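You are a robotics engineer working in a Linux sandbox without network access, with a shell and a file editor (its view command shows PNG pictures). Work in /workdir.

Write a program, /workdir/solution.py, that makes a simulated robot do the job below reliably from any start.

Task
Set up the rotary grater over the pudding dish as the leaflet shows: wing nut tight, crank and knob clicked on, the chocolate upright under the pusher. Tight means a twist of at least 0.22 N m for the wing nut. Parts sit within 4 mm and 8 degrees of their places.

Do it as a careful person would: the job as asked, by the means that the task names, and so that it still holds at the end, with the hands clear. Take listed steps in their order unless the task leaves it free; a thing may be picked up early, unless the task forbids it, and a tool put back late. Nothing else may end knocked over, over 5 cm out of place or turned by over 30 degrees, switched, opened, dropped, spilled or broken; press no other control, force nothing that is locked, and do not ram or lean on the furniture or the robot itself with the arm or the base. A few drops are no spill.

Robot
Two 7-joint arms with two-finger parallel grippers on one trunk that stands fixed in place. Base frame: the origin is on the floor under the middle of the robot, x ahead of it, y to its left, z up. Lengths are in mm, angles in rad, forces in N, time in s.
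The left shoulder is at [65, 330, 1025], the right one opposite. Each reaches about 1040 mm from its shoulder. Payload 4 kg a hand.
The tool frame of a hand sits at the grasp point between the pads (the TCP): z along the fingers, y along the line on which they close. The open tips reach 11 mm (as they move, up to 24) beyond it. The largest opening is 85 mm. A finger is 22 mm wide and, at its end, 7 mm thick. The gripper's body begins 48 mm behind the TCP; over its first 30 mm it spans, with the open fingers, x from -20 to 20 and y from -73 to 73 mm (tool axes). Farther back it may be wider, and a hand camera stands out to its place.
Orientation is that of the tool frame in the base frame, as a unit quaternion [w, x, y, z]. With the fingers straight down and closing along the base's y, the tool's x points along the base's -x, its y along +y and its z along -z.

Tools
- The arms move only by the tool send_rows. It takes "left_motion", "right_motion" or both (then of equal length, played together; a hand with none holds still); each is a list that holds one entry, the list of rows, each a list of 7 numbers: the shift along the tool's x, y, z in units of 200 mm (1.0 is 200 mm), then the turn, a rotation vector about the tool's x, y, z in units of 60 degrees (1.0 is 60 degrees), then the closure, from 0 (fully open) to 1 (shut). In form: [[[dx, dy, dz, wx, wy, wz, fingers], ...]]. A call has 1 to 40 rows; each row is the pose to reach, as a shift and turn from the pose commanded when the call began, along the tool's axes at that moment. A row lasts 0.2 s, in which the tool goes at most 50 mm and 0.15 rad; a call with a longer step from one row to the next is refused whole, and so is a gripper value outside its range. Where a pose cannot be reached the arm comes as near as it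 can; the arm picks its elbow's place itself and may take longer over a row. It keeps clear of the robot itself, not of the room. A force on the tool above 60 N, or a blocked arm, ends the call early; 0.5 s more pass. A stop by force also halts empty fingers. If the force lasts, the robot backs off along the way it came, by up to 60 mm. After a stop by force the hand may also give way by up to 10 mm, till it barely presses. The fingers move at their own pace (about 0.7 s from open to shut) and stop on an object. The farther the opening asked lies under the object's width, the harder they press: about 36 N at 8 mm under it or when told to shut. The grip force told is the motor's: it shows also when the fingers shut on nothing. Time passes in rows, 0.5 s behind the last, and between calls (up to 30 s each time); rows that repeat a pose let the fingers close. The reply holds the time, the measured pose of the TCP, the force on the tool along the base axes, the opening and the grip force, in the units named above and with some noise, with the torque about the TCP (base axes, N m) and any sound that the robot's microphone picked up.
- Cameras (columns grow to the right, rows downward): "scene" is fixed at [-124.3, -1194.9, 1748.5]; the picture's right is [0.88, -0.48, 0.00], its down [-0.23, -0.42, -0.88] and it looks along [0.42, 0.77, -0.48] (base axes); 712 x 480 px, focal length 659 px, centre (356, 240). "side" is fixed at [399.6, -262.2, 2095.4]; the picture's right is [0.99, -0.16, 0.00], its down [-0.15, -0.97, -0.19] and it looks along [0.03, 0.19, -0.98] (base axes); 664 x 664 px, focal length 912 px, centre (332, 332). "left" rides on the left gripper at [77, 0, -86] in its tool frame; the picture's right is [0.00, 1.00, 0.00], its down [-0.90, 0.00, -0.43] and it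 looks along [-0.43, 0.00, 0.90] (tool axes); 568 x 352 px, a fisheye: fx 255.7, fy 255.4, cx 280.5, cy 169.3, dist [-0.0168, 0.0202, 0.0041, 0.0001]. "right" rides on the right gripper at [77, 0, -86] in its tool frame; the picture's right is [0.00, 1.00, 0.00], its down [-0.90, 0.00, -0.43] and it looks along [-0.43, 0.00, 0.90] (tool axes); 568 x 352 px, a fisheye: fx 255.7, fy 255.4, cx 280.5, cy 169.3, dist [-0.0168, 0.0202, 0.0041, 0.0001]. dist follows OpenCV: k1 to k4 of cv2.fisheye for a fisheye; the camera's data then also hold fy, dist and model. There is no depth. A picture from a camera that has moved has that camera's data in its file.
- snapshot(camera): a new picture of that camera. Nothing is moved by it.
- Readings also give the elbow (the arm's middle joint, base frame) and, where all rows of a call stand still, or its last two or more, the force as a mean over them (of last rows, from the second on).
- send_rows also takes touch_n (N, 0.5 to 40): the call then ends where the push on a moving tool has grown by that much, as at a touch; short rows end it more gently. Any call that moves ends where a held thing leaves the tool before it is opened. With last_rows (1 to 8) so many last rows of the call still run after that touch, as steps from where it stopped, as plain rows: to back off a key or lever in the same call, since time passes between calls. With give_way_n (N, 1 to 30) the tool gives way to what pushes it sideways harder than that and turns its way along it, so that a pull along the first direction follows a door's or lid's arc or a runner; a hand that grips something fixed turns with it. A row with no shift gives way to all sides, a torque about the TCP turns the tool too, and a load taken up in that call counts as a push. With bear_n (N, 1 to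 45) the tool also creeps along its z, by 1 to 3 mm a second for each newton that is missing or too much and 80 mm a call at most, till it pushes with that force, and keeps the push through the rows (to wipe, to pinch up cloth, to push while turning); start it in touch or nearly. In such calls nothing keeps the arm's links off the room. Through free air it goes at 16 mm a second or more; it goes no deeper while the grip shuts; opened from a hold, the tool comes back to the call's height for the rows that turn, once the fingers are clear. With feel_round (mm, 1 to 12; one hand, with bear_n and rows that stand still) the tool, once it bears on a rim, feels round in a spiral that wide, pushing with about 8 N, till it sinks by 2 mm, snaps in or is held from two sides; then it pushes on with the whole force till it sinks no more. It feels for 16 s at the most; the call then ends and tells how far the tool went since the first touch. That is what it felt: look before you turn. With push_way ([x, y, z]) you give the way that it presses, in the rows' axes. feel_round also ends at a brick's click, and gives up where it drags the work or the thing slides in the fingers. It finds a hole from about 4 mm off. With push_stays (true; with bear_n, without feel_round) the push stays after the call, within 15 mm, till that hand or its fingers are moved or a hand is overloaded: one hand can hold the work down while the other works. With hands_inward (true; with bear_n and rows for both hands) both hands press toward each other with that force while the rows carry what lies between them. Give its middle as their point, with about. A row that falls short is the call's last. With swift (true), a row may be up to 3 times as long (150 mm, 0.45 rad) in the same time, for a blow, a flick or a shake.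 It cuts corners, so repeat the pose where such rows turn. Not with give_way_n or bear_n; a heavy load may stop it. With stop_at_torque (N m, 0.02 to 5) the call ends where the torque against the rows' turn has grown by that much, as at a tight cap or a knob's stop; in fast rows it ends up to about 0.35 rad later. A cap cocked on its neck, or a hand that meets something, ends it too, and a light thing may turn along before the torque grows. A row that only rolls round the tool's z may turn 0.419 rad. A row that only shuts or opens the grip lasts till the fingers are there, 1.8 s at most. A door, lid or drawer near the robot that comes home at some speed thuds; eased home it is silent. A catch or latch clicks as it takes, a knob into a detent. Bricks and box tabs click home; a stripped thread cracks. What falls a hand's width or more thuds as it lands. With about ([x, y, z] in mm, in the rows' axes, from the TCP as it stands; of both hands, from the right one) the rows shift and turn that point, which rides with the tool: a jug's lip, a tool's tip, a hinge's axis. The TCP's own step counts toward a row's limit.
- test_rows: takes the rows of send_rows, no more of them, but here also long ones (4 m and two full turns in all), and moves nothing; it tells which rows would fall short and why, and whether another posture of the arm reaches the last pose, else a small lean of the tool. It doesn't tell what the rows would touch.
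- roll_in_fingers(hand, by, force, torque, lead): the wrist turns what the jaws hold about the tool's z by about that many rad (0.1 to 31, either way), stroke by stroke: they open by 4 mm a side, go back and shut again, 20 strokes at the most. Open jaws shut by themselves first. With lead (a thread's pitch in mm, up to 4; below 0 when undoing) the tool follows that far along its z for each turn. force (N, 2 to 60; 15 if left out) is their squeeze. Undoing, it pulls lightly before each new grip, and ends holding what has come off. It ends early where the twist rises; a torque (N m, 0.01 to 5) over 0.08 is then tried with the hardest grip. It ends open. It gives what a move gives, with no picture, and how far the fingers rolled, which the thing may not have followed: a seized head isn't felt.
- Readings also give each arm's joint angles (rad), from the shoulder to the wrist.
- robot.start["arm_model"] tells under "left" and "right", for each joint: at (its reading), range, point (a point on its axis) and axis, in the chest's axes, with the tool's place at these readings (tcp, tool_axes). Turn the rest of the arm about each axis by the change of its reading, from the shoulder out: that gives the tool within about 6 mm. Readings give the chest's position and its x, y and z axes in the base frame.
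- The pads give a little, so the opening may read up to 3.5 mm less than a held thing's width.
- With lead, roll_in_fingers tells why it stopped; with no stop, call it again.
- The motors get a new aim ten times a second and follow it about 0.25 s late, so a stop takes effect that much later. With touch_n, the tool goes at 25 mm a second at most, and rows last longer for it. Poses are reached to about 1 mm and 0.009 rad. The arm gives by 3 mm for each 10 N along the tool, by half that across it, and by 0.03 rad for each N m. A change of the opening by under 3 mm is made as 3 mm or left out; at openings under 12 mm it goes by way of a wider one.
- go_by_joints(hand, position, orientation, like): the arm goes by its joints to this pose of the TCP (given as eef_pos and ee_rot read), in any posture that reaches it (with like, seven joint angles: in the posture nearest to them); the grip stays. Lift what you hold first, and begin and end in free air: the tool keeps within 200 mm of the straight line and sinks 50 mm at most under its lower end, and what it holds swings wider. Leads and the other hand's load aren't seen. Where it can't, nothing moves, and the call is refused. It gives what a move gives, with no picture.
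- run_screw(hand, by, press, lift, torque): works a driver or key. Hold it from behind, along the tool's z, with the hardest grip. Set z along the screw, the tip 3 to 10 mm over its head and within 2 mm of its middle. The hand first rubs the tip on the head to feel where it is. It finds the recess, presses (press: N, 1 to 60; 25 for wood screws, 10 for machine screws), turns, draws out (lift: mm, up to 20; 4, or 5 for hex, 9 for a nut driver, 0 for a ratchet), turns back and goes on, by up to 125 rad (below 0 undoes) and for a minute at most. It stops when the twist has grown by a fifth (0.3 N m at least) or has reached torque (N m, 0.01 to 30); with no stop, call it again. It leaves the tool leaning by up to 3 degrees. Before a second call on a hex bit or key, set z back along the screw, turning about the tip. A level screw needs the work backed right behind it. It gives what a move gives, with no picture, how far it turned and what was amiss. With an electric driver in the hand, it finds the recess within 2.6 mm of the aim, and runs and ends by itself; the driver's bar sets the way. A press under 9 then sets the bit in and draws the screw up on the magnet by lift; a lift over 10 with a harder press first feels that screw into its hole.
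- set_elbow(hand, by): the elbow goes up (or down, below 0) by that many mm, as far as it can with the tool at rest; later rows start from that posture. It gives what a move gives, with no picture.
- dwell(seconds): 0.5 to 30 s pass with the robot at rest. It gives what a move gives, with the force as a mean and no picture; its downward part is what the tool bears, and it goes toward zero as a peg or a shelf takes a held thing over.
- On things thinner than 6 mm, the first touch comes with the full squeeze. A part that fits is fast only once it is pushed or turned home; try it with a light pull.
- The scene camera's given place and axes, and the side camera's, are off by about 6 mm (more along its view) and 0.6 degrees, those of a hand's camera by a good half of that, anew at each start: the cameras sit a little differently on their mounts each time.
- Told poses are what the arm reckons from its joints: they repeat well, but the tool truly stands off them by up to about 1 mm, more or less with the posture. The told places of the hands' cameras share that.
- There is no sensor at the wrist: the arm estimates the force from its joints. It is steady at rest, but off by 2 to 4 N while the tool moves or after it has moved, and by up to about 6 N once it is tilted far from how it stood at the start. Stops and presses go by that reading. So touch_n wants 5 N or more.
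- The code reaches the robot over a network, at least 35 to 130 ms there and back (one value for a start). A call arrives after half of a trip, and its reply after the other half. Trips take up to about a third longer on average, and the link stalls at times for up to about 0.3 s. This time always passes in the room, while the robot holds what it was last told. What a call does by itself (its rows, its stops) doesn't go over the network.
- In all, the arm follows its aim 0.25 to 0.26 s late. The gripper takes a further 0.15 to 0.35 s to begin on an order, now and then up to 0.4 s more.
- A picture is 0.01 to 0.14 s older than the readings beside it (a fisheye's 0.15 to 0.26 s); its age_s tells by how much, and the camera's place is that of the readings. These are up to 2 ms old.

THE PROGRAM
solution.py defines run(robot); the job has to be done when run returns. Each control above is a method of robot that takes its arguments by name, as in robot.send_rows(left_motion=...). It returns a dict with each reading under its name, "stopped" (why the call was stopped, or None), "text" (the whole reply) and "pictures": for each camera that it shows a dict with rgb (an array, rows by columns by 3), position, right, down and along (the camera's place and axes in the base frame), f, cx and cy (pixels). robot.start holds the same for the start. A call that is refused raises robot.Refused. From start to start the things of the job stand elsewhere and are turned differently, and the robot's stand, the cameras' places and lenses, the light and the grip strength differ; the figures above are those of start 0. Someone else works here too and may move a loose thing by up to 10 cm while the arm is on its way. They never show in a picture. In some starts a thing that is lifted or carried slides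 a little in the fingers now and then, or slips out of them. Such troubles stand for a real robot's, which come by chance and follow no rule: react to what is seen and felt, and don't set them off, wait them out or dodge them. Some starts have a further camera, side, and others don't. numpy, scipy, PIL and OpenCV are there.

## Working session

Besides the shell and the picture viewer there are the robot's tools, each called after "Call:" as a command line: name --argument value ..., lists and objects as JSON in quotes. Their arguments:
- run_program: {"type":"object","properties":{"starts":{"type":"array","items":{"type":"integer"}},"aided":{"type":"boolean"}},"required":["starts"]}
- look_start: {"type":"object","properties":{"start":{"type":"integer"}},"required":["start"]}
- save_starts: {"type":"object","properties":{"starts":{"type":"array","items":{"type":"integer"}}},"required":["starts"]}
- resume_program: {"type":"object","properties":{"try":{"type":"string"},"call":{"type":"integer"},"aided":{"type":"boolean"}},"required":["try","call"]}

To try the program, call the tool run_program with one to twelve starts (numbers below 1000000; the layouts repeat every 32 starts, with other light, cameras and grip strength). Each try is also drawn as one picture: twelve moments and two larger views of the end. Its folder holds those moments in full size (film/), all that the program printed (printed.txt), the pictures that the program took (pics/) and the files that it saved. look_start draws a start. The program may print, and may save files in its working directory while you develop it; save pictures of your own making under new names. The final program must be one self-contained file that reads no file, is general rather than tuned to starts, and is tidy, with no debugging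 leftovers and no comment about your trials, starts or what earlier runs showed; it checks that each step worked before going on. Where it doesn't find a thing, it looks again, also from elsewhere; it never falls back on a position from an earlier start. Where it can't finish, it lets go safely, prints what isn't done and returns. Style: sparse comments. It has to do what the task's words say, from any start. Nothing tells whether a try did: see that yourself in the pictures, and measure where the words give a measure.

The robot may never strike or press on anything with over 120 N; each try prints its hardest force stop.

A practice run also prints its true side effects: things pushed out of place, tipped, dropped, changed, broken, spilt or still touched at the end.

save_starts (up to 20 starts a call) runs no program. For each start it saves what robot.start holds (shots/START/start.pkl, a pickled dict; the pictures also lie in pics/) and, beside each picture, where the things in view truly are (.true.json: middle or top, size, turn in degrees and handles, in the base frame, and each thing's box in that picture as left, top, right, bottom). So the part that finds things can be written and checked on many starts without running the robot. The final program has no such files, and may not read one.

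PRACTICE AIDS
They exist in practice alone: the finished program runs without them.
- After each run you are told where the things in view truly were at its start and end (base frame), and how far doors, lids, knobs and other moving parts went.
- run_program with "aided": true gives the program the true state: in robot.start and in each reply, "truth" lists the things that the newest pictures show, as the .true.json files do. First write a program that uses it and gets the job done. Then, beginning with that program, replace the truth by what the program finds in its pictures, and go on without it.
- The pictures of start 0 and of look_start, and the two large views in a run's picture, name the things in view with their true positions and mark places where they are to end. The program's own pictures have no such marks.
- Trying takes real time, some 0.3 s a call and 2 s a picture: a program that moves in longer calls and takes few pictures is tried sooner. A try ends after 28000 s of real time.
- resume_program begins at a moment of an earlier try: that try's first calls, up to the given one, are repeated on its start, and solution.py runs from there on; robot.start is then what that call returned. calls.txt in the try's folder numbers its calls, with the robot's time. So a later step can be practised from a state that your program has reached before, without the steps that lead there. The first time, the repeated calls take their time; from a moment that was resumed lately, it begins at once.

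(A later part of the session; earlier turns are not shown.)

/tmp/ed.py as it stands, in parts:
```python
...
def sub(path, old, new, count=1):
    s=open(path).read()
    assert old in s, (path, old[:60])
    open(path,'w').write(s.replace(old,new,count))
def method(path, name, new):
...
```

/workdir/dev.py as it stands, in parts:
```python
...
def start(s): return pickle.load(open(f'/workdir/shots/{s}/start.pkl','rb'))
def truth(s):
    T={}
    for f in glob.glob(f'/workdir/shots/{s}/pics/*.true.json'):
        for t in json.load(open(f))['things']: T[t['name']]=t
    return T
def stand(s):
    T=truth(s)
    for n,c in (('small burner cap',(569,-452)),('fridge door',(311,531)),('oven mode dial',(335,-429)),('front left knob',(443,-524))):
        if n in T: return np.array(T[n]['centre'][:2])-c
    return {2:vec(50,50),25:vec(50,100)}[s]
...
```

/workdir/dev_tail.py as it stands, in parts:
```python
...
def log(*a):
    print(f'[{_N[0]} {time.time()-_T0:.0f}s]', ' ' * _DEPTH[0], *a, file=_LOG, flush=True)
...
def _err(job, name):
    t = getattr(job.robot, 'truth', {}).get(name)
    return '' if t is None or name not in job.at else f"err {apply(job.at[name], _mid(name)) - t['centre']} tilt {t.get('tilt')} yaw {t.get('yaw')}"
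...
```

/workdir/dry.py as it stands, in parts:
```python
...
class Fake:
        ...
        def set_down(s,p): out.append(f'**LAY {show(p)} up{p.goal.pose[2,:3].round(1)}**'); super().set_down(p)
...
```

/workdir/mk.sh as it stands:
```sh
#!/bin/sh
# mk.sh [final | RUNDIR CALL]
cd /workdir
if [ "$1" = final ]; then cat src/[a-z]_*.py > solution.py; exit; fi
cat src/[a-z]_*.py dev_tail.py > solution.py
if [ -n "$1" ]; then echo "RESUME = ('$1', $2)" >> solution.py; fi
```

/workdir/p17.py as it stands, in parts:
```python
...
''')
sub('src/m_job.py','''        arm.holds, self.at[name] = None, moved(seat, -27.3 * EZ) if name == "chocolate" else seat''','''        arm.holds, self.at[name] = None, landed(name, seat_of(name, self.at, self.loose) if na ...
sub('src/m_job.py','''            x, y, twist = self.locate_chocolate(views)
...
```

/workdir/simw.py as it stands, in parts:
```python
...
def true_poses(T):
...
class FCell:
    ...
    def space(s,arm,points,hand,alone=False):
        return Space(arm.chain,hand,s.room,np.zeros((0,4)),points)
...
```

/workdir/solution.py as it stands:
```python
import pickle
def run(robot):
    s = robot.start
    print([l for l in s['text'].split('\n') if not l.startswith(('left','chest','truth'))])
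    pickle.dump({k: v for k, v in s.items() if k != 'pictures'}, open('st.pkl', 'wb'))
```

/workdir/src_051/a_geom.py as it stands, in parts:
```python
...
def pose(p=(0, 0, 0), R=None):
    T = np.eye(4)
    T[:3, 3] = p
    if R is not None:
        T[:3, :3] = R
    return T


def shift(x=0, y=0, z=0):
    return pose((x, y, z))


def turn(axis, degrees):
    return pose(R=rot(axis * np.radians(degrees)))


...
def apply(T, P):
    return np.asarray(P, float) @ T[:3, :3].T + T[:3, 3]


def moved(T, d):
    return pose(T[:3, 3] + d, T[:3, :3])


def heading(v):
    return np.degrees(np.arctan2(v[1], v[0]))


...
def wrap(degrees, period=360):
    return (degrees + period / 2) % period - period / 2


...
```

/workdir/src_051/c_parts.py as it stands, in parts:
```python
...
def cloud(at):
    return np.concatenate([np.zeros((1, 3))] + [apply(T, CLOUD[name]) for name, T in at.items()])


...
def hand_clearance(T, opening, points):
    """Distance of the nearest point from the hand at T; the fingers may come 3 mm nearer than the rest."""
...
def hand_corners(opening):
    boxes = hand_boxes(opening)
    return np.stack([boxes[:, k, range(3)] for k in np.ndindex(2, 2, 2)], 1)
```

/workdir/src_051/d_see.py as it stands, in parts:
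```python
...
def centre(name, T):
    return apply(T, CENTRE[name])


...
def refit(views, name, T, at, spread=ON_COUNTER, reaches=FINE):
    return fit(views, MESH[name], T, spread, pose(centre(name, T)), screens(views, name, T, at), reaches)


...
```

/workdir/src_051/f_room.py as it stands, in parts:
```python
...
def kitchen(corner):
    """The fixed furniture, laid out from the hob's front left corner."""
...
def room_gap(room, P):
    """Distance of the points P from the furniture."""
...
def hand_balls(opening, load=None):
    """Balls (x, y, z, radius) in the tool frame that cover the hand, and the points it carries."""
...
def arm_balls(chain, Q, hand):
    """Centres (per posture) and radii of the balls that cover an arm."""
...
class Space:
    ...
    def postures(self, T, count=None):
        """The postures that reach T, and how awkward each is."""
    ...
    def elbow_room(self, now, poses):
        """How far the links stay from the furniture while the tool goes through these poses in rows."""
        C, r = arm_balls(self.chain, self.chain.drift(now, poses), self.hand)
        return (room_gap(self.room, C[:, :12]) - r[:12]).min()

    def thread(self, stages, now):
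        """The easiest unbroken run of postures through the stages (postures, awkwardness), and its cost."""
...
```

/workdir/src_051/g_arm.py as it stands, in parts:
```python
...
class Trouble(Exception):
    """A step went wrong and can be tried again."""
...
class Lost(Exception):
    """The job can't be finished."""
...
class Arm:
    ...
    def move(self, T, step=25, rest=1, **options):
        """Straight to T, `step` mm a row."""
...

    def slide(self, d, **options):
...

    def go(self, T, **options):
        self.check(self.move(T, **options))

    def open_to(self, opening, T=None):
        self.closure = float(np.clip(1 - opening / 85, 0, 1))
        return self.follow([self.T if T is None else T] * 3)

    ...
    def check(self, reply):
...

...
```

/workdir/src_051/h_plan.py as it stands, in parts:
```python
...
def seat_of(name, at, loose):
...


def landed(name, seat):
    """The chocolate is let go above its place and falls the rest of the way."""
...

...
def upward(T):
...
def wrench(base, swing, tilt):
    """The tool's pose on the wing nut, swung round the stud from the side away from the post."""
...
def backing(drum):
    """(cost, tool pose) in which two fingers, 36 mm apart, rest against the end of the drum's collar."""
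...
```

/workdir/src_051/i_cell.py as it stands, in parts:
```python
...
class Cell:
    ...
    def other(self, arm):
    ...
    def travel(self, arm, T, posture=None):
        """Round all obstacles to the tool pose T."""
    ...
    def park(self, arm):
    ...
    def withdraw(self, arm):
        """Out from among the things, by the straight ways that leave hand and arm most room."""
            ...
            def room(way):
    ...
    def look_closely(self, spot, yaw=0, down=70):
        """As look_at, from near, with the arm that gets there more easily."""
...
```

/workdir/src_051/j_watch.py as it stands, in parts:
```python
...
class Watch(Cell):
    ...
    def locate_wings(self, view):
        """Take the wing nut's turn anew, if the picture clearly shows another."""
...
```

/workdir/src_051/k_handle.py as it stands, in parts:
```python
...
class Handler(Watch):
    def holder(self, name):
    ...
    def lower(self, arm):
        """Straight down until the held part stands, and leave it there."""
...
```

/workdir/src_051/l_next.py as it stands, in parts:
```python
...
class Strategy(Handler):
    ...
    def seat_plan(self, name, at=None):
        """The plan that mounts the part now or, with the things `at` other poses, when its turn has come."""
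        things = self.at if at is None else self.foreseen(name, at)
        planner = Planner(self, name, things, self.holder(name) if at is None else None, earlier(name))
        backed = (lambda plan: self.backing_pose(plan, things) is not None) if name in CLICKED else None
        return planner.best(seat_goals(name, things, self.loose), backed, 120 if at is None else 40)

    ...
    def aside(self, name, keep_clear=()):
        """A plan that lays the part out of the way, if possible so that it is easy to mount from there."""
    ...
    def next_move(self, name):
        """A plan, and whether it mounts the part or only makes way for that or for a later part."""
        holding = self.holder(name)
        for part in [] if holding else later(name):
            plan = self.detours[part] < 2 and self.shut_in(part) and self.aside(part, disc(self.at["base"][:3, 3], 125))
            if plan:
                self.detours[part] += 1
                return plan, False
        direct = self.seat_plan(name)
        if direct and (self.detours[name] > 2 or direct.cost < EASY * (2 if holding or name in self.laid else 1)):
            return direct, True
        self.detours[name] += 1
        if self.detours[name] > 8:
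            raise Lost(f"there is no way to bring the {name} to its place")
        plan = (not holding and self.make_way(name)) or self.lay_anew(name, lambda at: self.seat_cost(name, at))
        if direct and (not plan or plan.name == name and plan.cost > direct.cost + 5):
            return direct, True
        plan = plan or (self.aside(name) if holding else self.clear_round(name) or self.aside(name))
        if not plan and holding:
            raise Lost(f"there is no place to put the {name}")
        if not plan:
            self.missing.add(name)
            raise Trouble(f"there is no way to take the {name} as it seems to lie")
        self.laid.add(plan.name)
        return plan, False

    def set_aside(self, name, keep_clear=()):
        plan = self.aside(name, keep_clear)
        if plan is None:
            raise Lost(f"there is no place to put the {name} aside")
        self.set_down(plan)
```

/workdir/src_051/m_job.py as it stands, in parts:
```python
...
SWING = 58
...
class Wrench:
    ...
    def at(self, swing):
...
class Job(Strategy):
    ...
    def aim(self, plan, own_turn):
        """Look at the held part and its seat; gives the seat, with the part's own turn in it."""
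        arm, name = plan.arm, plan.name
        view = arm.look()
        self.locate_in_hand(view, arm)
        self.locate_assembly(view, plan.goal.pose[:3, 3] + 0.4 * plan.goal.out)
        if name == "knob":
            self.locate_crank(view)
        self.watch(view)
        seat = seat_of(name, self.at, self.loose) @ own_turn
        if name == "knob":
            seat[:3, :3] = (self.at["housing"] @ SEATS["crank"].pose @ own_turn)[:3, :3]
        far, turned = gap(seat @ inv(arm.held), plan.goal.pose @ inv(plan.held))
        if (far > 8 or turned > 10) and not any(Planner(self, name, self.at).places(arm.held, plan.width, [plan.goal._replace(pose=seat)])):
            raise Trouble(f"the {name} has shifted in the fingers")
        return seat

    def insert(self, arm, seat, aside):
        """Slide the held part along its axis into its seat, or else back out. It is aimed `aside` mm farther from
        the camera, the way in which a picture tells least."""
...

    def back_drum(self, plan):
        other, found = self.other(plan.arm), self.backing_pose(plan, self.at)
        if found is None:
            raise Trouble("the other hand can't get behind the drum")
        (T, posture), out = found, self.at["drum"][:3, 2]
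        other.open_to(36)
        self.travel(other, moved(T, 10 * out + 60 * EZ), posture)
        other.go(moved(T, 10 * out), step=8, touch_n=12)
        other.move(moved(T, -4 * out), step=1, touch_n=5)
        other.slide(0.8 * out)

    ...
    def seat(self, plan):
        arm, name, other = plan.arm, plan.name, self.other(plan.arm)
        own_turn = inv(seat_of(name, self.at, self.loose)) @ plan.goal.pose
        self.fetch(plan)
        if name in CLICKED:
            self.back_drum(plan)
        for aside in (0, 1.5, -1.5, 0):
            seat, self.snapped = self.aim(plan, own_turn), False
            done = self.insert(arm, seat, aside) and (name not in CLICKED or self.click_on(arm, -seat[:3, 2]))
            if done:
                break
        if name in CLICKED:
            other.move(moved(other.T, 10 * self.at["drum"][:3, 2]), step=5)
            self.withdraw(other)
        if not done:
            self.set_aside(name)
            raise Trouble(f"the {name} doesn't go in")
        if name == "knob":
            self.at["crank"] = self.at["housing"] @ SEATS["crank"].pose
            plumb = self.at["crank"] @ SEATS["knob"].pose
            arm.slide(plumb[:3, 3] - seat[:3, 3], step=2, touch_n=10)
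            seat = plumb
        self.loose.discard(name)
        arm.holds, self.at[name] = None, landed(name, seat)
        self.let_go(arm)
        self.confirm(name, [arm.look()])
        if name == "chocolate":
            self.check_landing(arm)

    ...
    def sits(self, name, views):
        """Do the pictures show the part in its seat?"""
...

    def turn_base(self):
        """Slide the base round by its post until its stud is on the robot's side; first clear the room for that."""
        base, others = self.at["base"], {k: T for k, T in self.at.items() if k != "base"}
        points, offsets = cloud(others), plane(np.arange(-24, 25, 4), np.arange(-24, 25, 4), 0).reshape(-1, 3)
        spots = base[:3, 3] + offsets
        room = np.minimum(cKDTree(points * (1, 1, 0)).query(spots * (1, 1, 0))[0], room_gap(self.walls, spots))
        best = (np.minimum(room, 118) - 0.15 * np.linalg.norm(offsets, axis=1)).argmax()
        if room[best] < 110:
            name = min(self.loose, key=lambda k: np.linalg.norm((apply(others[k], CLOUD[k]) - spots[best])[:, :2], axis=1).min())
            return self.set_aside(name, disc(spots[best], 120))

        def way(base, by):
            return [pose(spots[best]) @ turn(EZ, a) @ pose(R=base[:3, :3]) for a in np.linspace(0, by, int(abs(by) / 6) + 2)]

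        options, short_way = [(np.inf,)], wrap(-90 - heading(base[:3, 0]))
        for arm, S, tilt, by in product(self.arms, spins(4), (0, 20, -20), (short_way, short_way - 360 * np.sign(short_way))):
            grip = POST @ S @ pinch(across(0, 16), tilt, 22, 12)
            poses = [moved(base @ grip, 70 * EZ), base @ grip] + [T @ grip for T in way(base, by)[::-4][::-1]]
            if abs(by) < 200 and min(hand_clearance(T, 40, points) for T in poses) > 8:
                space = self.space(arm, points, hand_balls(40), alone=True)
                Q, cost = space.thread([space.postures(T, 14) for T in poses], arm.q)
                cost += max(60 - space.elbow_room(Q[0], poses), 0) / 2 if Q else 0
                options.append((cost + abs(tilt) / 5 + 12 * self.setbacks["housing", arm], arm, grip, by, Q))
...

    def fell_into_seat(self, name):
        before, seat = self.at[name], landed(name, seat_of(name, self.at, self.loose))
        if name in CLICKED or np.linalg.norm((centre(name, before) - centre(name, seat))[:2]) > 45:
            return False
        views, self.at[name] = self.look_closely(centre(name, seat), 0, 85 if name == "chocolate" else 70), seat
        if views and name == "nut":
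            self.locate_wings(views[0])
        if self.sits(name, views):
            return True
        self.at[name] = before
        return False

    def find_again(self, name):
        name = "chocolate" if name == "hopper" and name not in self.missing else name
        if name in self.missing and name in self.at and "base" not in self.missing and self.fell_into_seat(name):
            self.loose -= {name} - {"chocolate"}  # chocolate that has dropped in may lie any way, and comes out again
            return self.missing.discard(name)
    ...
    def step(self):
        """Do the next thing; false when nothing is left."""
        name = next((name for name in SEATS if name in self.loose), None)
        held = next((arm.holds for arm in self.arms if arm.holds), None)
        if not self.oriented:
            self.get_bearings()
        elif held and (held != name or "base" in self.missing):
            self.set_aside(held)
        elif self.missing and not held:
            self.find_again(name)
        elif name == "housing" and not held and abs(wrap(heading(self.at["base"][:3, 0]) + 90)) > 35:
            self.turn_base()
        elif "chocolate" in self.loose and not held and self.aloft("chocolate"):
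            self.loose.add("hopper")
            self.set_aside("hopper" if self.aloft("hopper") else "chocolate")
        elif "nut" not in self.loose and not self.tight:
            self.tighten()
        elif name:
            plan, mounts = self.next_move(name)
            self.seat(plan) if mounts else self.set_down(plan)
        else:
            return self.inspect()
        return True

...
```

```bash
cd /workdir && cat > v/n95.py <<'E'
from simw import *
class Fake:
    Refused=Exception
    def __init__(s,k): s.start=start(k)
j=Job(Fake(31)); j.corner=vec(396,-312)+stand(31); j.room=kitchen(j.corner); T=truth(31)
T['grater base'].update(centre=[520,104,927],yaw=-91); T['chocolate chunk'].update(centre=[394,3,915],yaw=90)
j.at=true_poses(T); j.at['drum']=pose((472,-190,924))@turn(EZ,-86+180)@turn(EY,90)@shift(z=-48)
for n in ('housing','washer','nut'): j.at[n]=seat_of(n,j.at,j.loose); j.loose.discard(n)
base=j.at['base']; print(j.corner)
for tilt in (40,45,50,55):
    poses=[wrench(base,0,tilt)@shift(z=-45)]+[wrench(base,s,tilt) for s in (0,30,58,-30,-58)]
    print(tilt,{k:round(float(min(hand_clearance(A,46,apply(P,CLOUD[k])) for A in poses)),1) for k,P in j.at.items() if min(hand_clearance(A,46,apply(P,CLOUD[k])) for A in poses)<15})
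    for arm in j.arms:
        sp=j.space(arm,cloud({k:P for k,P in j.at.items() if k not in('nut','washer','base')}),hand_balls(46),alone=True)
        print('  ',arm.side,[len(sp.postures(A,14)[0]) for A in poses], [round(float(min(room_gap(j.room,apply(A,hand_corners(46)[2:].reshape(-1,3))))),1) for A in poses])
E
./py v/n95.py
```

```text
[ 396. -212.]
40 {'housing': 4.3, 'nut': 9.0}
   right [38, 46, 45, 78, 47, 0] [96.2, 61.7, 61.7, 61.7, 61.7, 31.1]
   left [24, 23, 34, 70, 44, 0] [96.2, 61.7, 61.7, 61.7, 61.7, 31.1]
45 {'housing': 8.5, 'nut': 9.0}
   right [36, 38, 46, 76, 42, 0] [90.5, 58.7, 58.7, 58.7, 58.7, 14.2]
   left [22, 18, 34, 62, 45, 0] [90.5, 58.7, 58.7, 58.7, 58.7, 14.2]
50 {'housing': 12.4, 'nut': 9.0}
   right [30, 38, 38, 71, 36, 0] [84.4, 55.4, 55.4, 55.4, 55.4, -1.1]
   left [22, 18, 32, 52, 27, 0] [84.4, 55.4, 55.4, 55.4, 55.4, -1.1]
55 {'housing': 13.8, 'nut': 9.0}
   right [30, 34, 36, 69, 32, 0] [77.8, 52.0, 52.0, 52.0, 52.0, -14.8]
   left [22, 18, 30, 48, 0, 0] [77.8, 52.0, 52.0, 52.0, 52.0, -14.8]
```

View /workdir/runs/051_start95/film.png

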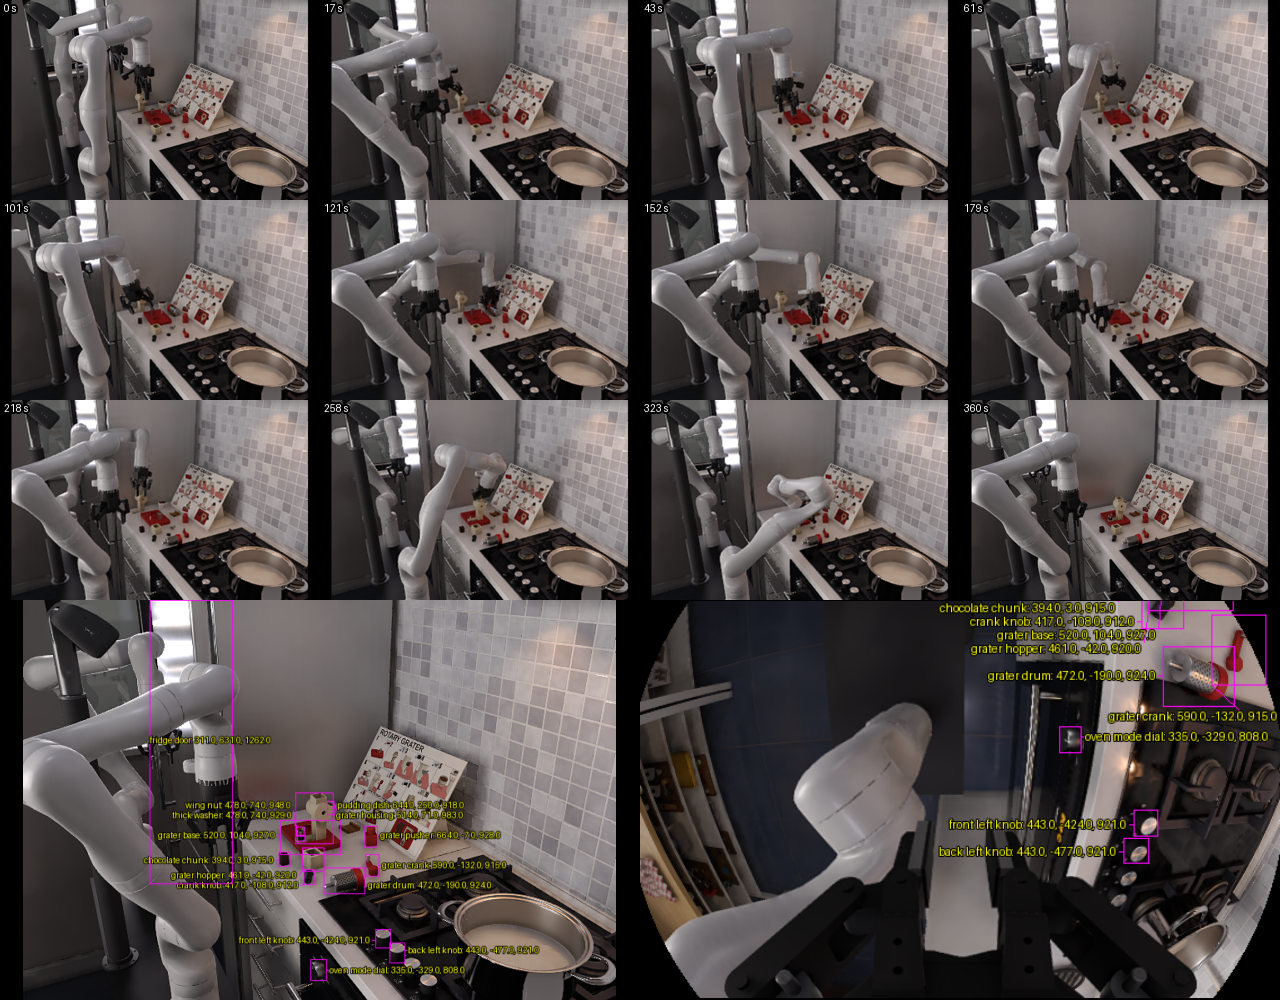

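```bash
cd /workdir && cat > v/wr.py <<'E'
from simw import *
out=[]
for k in range(32):
    c=vec(396,-312)+stand(k); room=kitchen(c); b=true_poses(truth(k))['base']; h=heading(b[:3,0])
    walls={n:p for n,p in room.items() if n!='counter'}
    def wr(b,t): return round(float(room_gap(walls,np.array([apply(wrench(b,s,t),-310*EZ) for s in (-58,0,58)])).min()-58))
    if abs(wrap(h+90))>35: out.append(f'{k}: TURN y{b[1,3]-c[1]:.0f} '+str([wr(pose(b[:3,3])@turn(EZ,a),45) for a in (-90,-83,-75)]))
    else: out.append(f'{k}: y{b[1,3]-c[1]:.0f} h{h:.0f} {wr(b,40)}/{wr(b,45)}')
print('; '.join(out))
E
./py v/wr.py; grep -l "base isn't where\|watch missing {'base'}" runs/0[2345]*/trace.txt; cat runs/0[2345]*/printed.txt | grep "trying again\|giving up" | sed -E 's/stopped in row [0-9]+/stopped/' | cut -c1-90 | sort | uniq -c | sort -rn | head -50
```

```text
0: y280 h-90 50/32; 1: y280 h-91 48/29; 2: y280 h-90 50/32; 3: y283 h-95 34/15; 4: y269 h-98 41/21; 5: y303 h-84 44/27; 6: y268 h-87 71/52; 7: y269 h-84 78/61; 8: y242 h-89 91/72; 9: y265 h-88 71/52; 10: y280 h-90 50/32; 11: y282 h-89 51/32; 12: y280 h-90 50/32; 13: y280 h-90 50/32; 14: y284 h-90 46/28; 15: y264 h-89 69/50; 16: y278 h-94 42/22; 17: y277 h-88 59/40; 18: y280 h-90 50/32; 19: y280 h-90 50/32; 20: y267 h-87 72/53; 21: y263 h-100 43/22; 22: y281 h-89 52/33; 23: TURN y262 [50, 71, 98]; 24: y280 h-90 50/32; 25: y281 h-92 44/25; 26: TURN y281 [31, 52, 79]; 27: y280 h-90 50/32; 28: y289 h-86 52/35; 29: y261 h-75 114/99; 30: y248 h-91 80/61; 31: TURN y320 [-8, 13, 40]
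runs/030_start2/trace.txt
runs/031_start8/trace.txt
runs/031_start9/trace.txt
runs/038_start44/trace.txt
     20 trying again: the wing nut isn't tight yet
     17 trying again: the nut was let fall
     13 trying again: the crank has slipped out of the fingers
     12 trying again: the wing nut doesn't get tight
     11 trying again: the dish can't be seen where expected
     10 trying again: the crank was let fall
      8 trying again: the knob doesn't click on
      8 trying again: the crank doesn't click on
      8 trying again: the base isn't where it was
      7 trying again: the washer was let fall
      7 trying again: the dish has slipped out of the fingers
      7 giving up: can't find the nut
      6 trying again: the knob can't be seen where expected
      6 trying again: the hopper was let fall
      6 trying again: the hopper has slipped out of the fingers
      6 trying again: the drum can't be seen where expected
      5 trying again: the left arm finds no place to look from
      5 trying again: the knob lies otherwise than thought
      5 trying again: the knob doesn't go in
      5 trying again: the housing was let fall
      5 trying again: the hopper can't be seen where expected
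      4 trying again: there is no way to take the nut as it seems to lie
      4 trying again: the wing nut isn't on its stud
      4 trying again: the washer has slipped out of the fingers
      4 trying again: the pusher was let fall
      4 trying again: the nut can't be seen where expected
      4 trying again: the fingers have missed the chocolate
      4 trying again: the crank can't be seen where expected
      4 trying again: the chocolate was let fall
      4 trying again: the chocolate has slipped out of the fingers
      3 trying again: the left arm finds no free way
      3 trying again: the knob was let fall
      3 trying again: the knob has slipped out of the fingers
      3 trying again: the housing has slipped out of the fingers
      3 trying again: the chocolate can't be seen where expected
      3 giving up: can't find the housing
      2 trying again: the pusher has slipped out of the fingers
      2 trying again: the left arm is hindered
      2 trying again: the fingers have missed the nut
      2 trying again: the fingers have missed the knob
      2 trying again: the drum was let fall
      2 trying again: the drum doesn't go in
      2 giving up: there is no way to take the washer
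      1 trying again: there is no way to take the washer as it seems to lie
      1 trying again: the washer can't be seen where expected
      1 trying again: the pusher lies otherwise than thought
      1 trying again: the nut lies otherwise than thought
      1 trying again: the nut doesn't go in
      1 trying again: the housing doesn't go in
      1 trying again: the hopper isn't where it was
```

```bash
cd /workdir && cat > p18.py <<'E'
from ed import *
sub('src/g_arm.py','''    def go(self, T, **options):
        self.check(self.move(T, **options))
''','''    def go(self, T, **options):
        before, reply = self.T, self.move(T, **options)
        if "leant on" in reply["text"]:
            self.move(before)
        self.check(reply)
''')
method('src/l_next.py','backing_pose','''
    def backing_pose(self, arm, at, plan=None):
        """Tool pose and posture in which the arm backs the drum, while the plan's hand pushes."""
        points = cloud({k: T for k, T in at.items() if k not in (plan and plan.name, "drum")})
        space = self.space(arm, points, hand_balls(36), alone=True)
        if plan:
            C, r = arm_balls(plan.arm.chain, np.array(plan.postures[-2:]), hand_balls(plan.width))
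            space.balls = np.r_[space.balls, np.c_[C[0], r], np.c_[C[1], r]]
        best = np.inf, None
        for cost, T in sorted(backing(at["drum"]), key=lambda option: option[0]):
            before = moved(T, 10 * at["drum"][:3, 2])
            if cost < best[0] and min(hand_clearance(A, 36, points) for A in [T] + upward(before)) > 6:
                Q, effort = space.thread([space.postures(A, 14) for A in (moved(before, 60 * EZ), T)], arm.q)
                if cost + effort < best[0]:
                    best = cost + effort, (T, Q[0])
        return best[1]
''')
sub('src/l_next.py','''        backed = (lambda plan: self.backing_pose(plan, things) is not None) if name in CLICKED else None''',
'''        backed = (lambda plan: self.backing_pose(self.other(plan.arm), things, plan)) if name in CLICKED else None''')
sub('src/l_next.py','''        if not plan and holding:
            raise Lost(f"there is no place to put the {name}")
        if not plan:
            self.missing.add(name)
            raise Trouble(f"there is no way to take the {name} as it seems to lie")
        self.laid.add(plan.name)
        return plan, False
''','''        if not plan:
            self.stuck(name)
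        self.laid.add(plan.name)
        return plan, False
''')
method('src/l_next.py','set_aside','''
    def set_aside(self, name, keep_clear=()):
        plan = self.aside(name, keep_clear)
        self.set_down(plan) if plan else self.stuck(name)

    def stuck(self, name):
        """With no way on, leave the part where it is and look at it anew."""
        if self.holder(name):
            self.lower(self.holder(name))
        self.missing.add(name)
        raise Trouble(f"there is no way to move the {name} as it seems to lie")
''')
sub('src/m_job.py','''        far, turned = gap(seat @ inv(arm.held), plan.goal.pose @ inv(plan.held))
''','''        T = seat @ inv(arm.held)
        far, turned = gap(T, plan.goal.pose @ inv(plan.held))
''')
sub('src/m_job.py','''            raise Trouble(f"the {name} has shifted in the fingers")
        return seat
''','''            raise Trouble(f"the {name} has shifted in the fingers")
        if self.space(arm).elbow_room(arm.q, [moved(T, plan.goal.out), T]) < 0:
            raise Trouble(f"the {name} has turned in the fingers, and the wrist would touch the furniture")
        return seat
''')
method('src/m_job.py','back_drum','''
    def back_drum(self, arm, plan=None, short=0):
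        """Bring the fingertips against the drum's collar; push the drum home if it is `short` of that."""
        found = self.backing_pose(arm, self.at, plan)
        if found is None:
            raise Trouble(f"the {arm.side} hand can't get behind the drum")
        (T, posture), out = found, self.at["drum"][:3, 2]
        arm.open_to(36)
        self.travel(arm, moved(T, 10 * out + 60 * EZ), posture)
        arm.go(moved(T, 10 * out), step=8, touch_n=12)
        arm.move(moved(T, -(4 + short) * out), step=1, touch_n=8 if short else 5)
        arm.slide(0.8 * out)

    def leave_drum(self, arm):
        arm.slide(10 * self.at["drum"][:3, 2], step=5)
        self.withdraw(arm)

    def push_drum_home(self, views):
        """If the pictures show the drum stuck part of the way in, push it on; true if so."""
        seat = self.at["drum"]
        match = max((refit(views, "drum", seat @ shift(z=short), self.at, SEATED) for short in range(0, 52, 3)), key=share)
        short = (inv(seat) @ match.pose)[2, 3]
        if match.share < 0.4 or short < 2.5:
            return False
        self.at["drum"] = seat @ shift(z=short)
        arm = self.left if self.backing_pose(self.left, self.at) else self.right
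        self.park(self.other(arm))
        self.back_drum(arm, short=short)
        self.at["drum"] = seat
        self.leave_drum(arm)
        return True
''')
sub('src/m_job.py','''            self.back_drum(plan)''','''            self.back_drum(other, plan)''')
sub('src/m_job.py','''            other.move(moved(other.T, 10 * self.at["drum"][:3, 2]), step=5)
            self.withdraw(other)
''','''            self.leave_drum(other)
''')
method('src/m_job.py','fell_into_seat','''
    def fell_into_seat(self, name):
        before, seat = self.at[name], landed(name, seat_of(name, self.at, self.loose))
        if name in CLICKED or np.linalg.norm((centre(name, before) - centre(name, seat))[:2]) > (90 if name == "drum" else 45):
            return False
        sight, self.at[name] = (centre(name, seat), 0, 85 if name == "chocolate" else 70), seat
        views = self.look_closely(*sight)
        if views and name == "nut":
            self.locate_wings(views[0])
        if views and name == "drum" and self.push_drum_home(views):
            views = self.look_closely(*sight)
        if self.sits(name, views):
            return True
        self.at[name] = before
        return False
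''')
sub('src/m_job.py','''    def turn_base(self):
        """Slide the base round by its post until its stud is on the robot's side; first clear the room for that."""
''','''    def turn_needed(self, spot):
        """How far the base has to turn, at this spot, for its stud to face the robot and leave a wrist room to work it."""
        def room(facing):
            tools = [wrench(pose(spot) @ turn(EZ, facing), swing, 40) for swing in (-SWING, SWING)]
            return min(room_gap(self.walls, apply(T, -self.right.chain.hand * EZ)) for T in tools)

        now = heading(self.at["base"][:3, 0])
        if abs(wrap(now + 90)) < 35 and room(now) > 76:
            return 0
        return wrap(max(range(-90, -60, 7), key=lambda facing: min(room(facing), 103)) - now)

    def turn_base(self):
        """Slide the base round by its post; first clear the room for that."""
''')
sub('src/m_job.py','''wrap(-90 - heading(base[:3, 0]))''','''self.turn_needed(spots[best])''')
sub('src/m_job.py','''not held and abs(wrap(heading(self.at["base"][:3, 0]) + 90)) > 35:''','''not held and abs(self.turn_needed(self.at["base"][:3, 3])) > 8:''')
E
./py p18.py && grep -n "def refit" -A12 src/d_see.py && (timeout 500 ./py dry.py 31 23 & timeout 500 ./py dry.py 26 4; wait)
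```

```text
266:def refit(views, name, T, at, spread=ON_COUNTER, reaches=FINE):
267-    return fit(views, MESH[name], T, spread, pose(centre(name, T)), screens(views, name, T, at), reaches)
268-
269-
270-def polish(views, name, match, at, spread=ON_COUNTER):
271-    """The best of several fits that begin round the match."""
272-    middle, steps = pose(centre(name, match.pose)), np.diag([2.5, 2.5, 0, 0, 0, 6])
273-    for d, sign in product([steps[0], steps[1], steps[5]] + [2.3 * steps[5]] * (name == "nut"), (1, -1)):
274-        if match.share < 0.85:
275-            match = max(match, refit(views, name, middle @ nudge(sign * d) @ inv(middle) @ match.pose, at, spread), key=share)
276-    return match
277-
278-
== 26 31s 276 TURN | houL | wasL | nutL | tightR40 | disL | druL | craR | knoR | hopL | choL | pusR ['near6H@disL']
== 31 38s 301 TURN | **LAY chocolate l c13 w22 lean 0/0 up[0. 0. 1.]** | TURN | houR | wasR | nutR | tightR45 | disL | druL | craR | knoR | hopL | choL | pusL ['near5H@disL']
== 23 38s 299 TURN | houR | wasL | nutR | tightR40 | disL | druL | craR | knoR | hopR | choL | pusR []
== 4 48s 282 houL | wasL | nutL | tightR40 | disL | druL | craR | **LAY knob r c16 w24 lean 4/8 up[-0.1 -1.   0.1]** | knoR | hopR | choR | pusR []
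```

```bash
cd /workdir && cat > exp_drum.py <<'E'

_done = set(); _rng = np.random.default_rng(int(time.time() * 1000) % 100000)
_aim1, _insert1 = Job.aim, Job.insert
def _aim(self, plan, own):
    r = _aim1(self, plan, own)
    if plan.name not in _done:
        _done.add(plan.name)
        if _rng.random() < 0.5 or plan.name == 'dish':
            _TROUBLES[0] -= 1; raise Trouble('forced ' + plan.name)
    return r
def _insert(self, arm, seat, aside):
    if arm.holds == 'drum' and 'short' not in _done:
        _done.add('short'); short = _rng.choice([7, 18, 30, 42]); _TROUBLES[0] -= 1
        arm.move(moved(seat @ inv(arm.held), short * seat[:3, 2]), step=2, touch_n=7)
        self.missing.add('drum'); arm.holds = None; arm.open_to(arm.opening + 8)
        raise Trouble(f'drum left {short} short')
    return _insert1(self, arm, seat, aside)
Job.aim, Job.insert = _aim, _insert
_push1 = Job.push_drum_home
def _push(self, views):
    seat = self.at['drum']
    ms = [refit(views, 'drum', seat @ shift(z=s), self.at, SEATED) for s in range(0, 52, 3)]
    log('SHORTS', [(round((inv(seat) @ m.pose)[2, 3]), round(float(m.share), 2)) for m in ms], _err(self, 'drum'))
    return _push1(self, views)
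Job.push_drum_home = _push
E
./mk.sh && cat exp_drum.py >> solution.py
```

```text
(no output)
```

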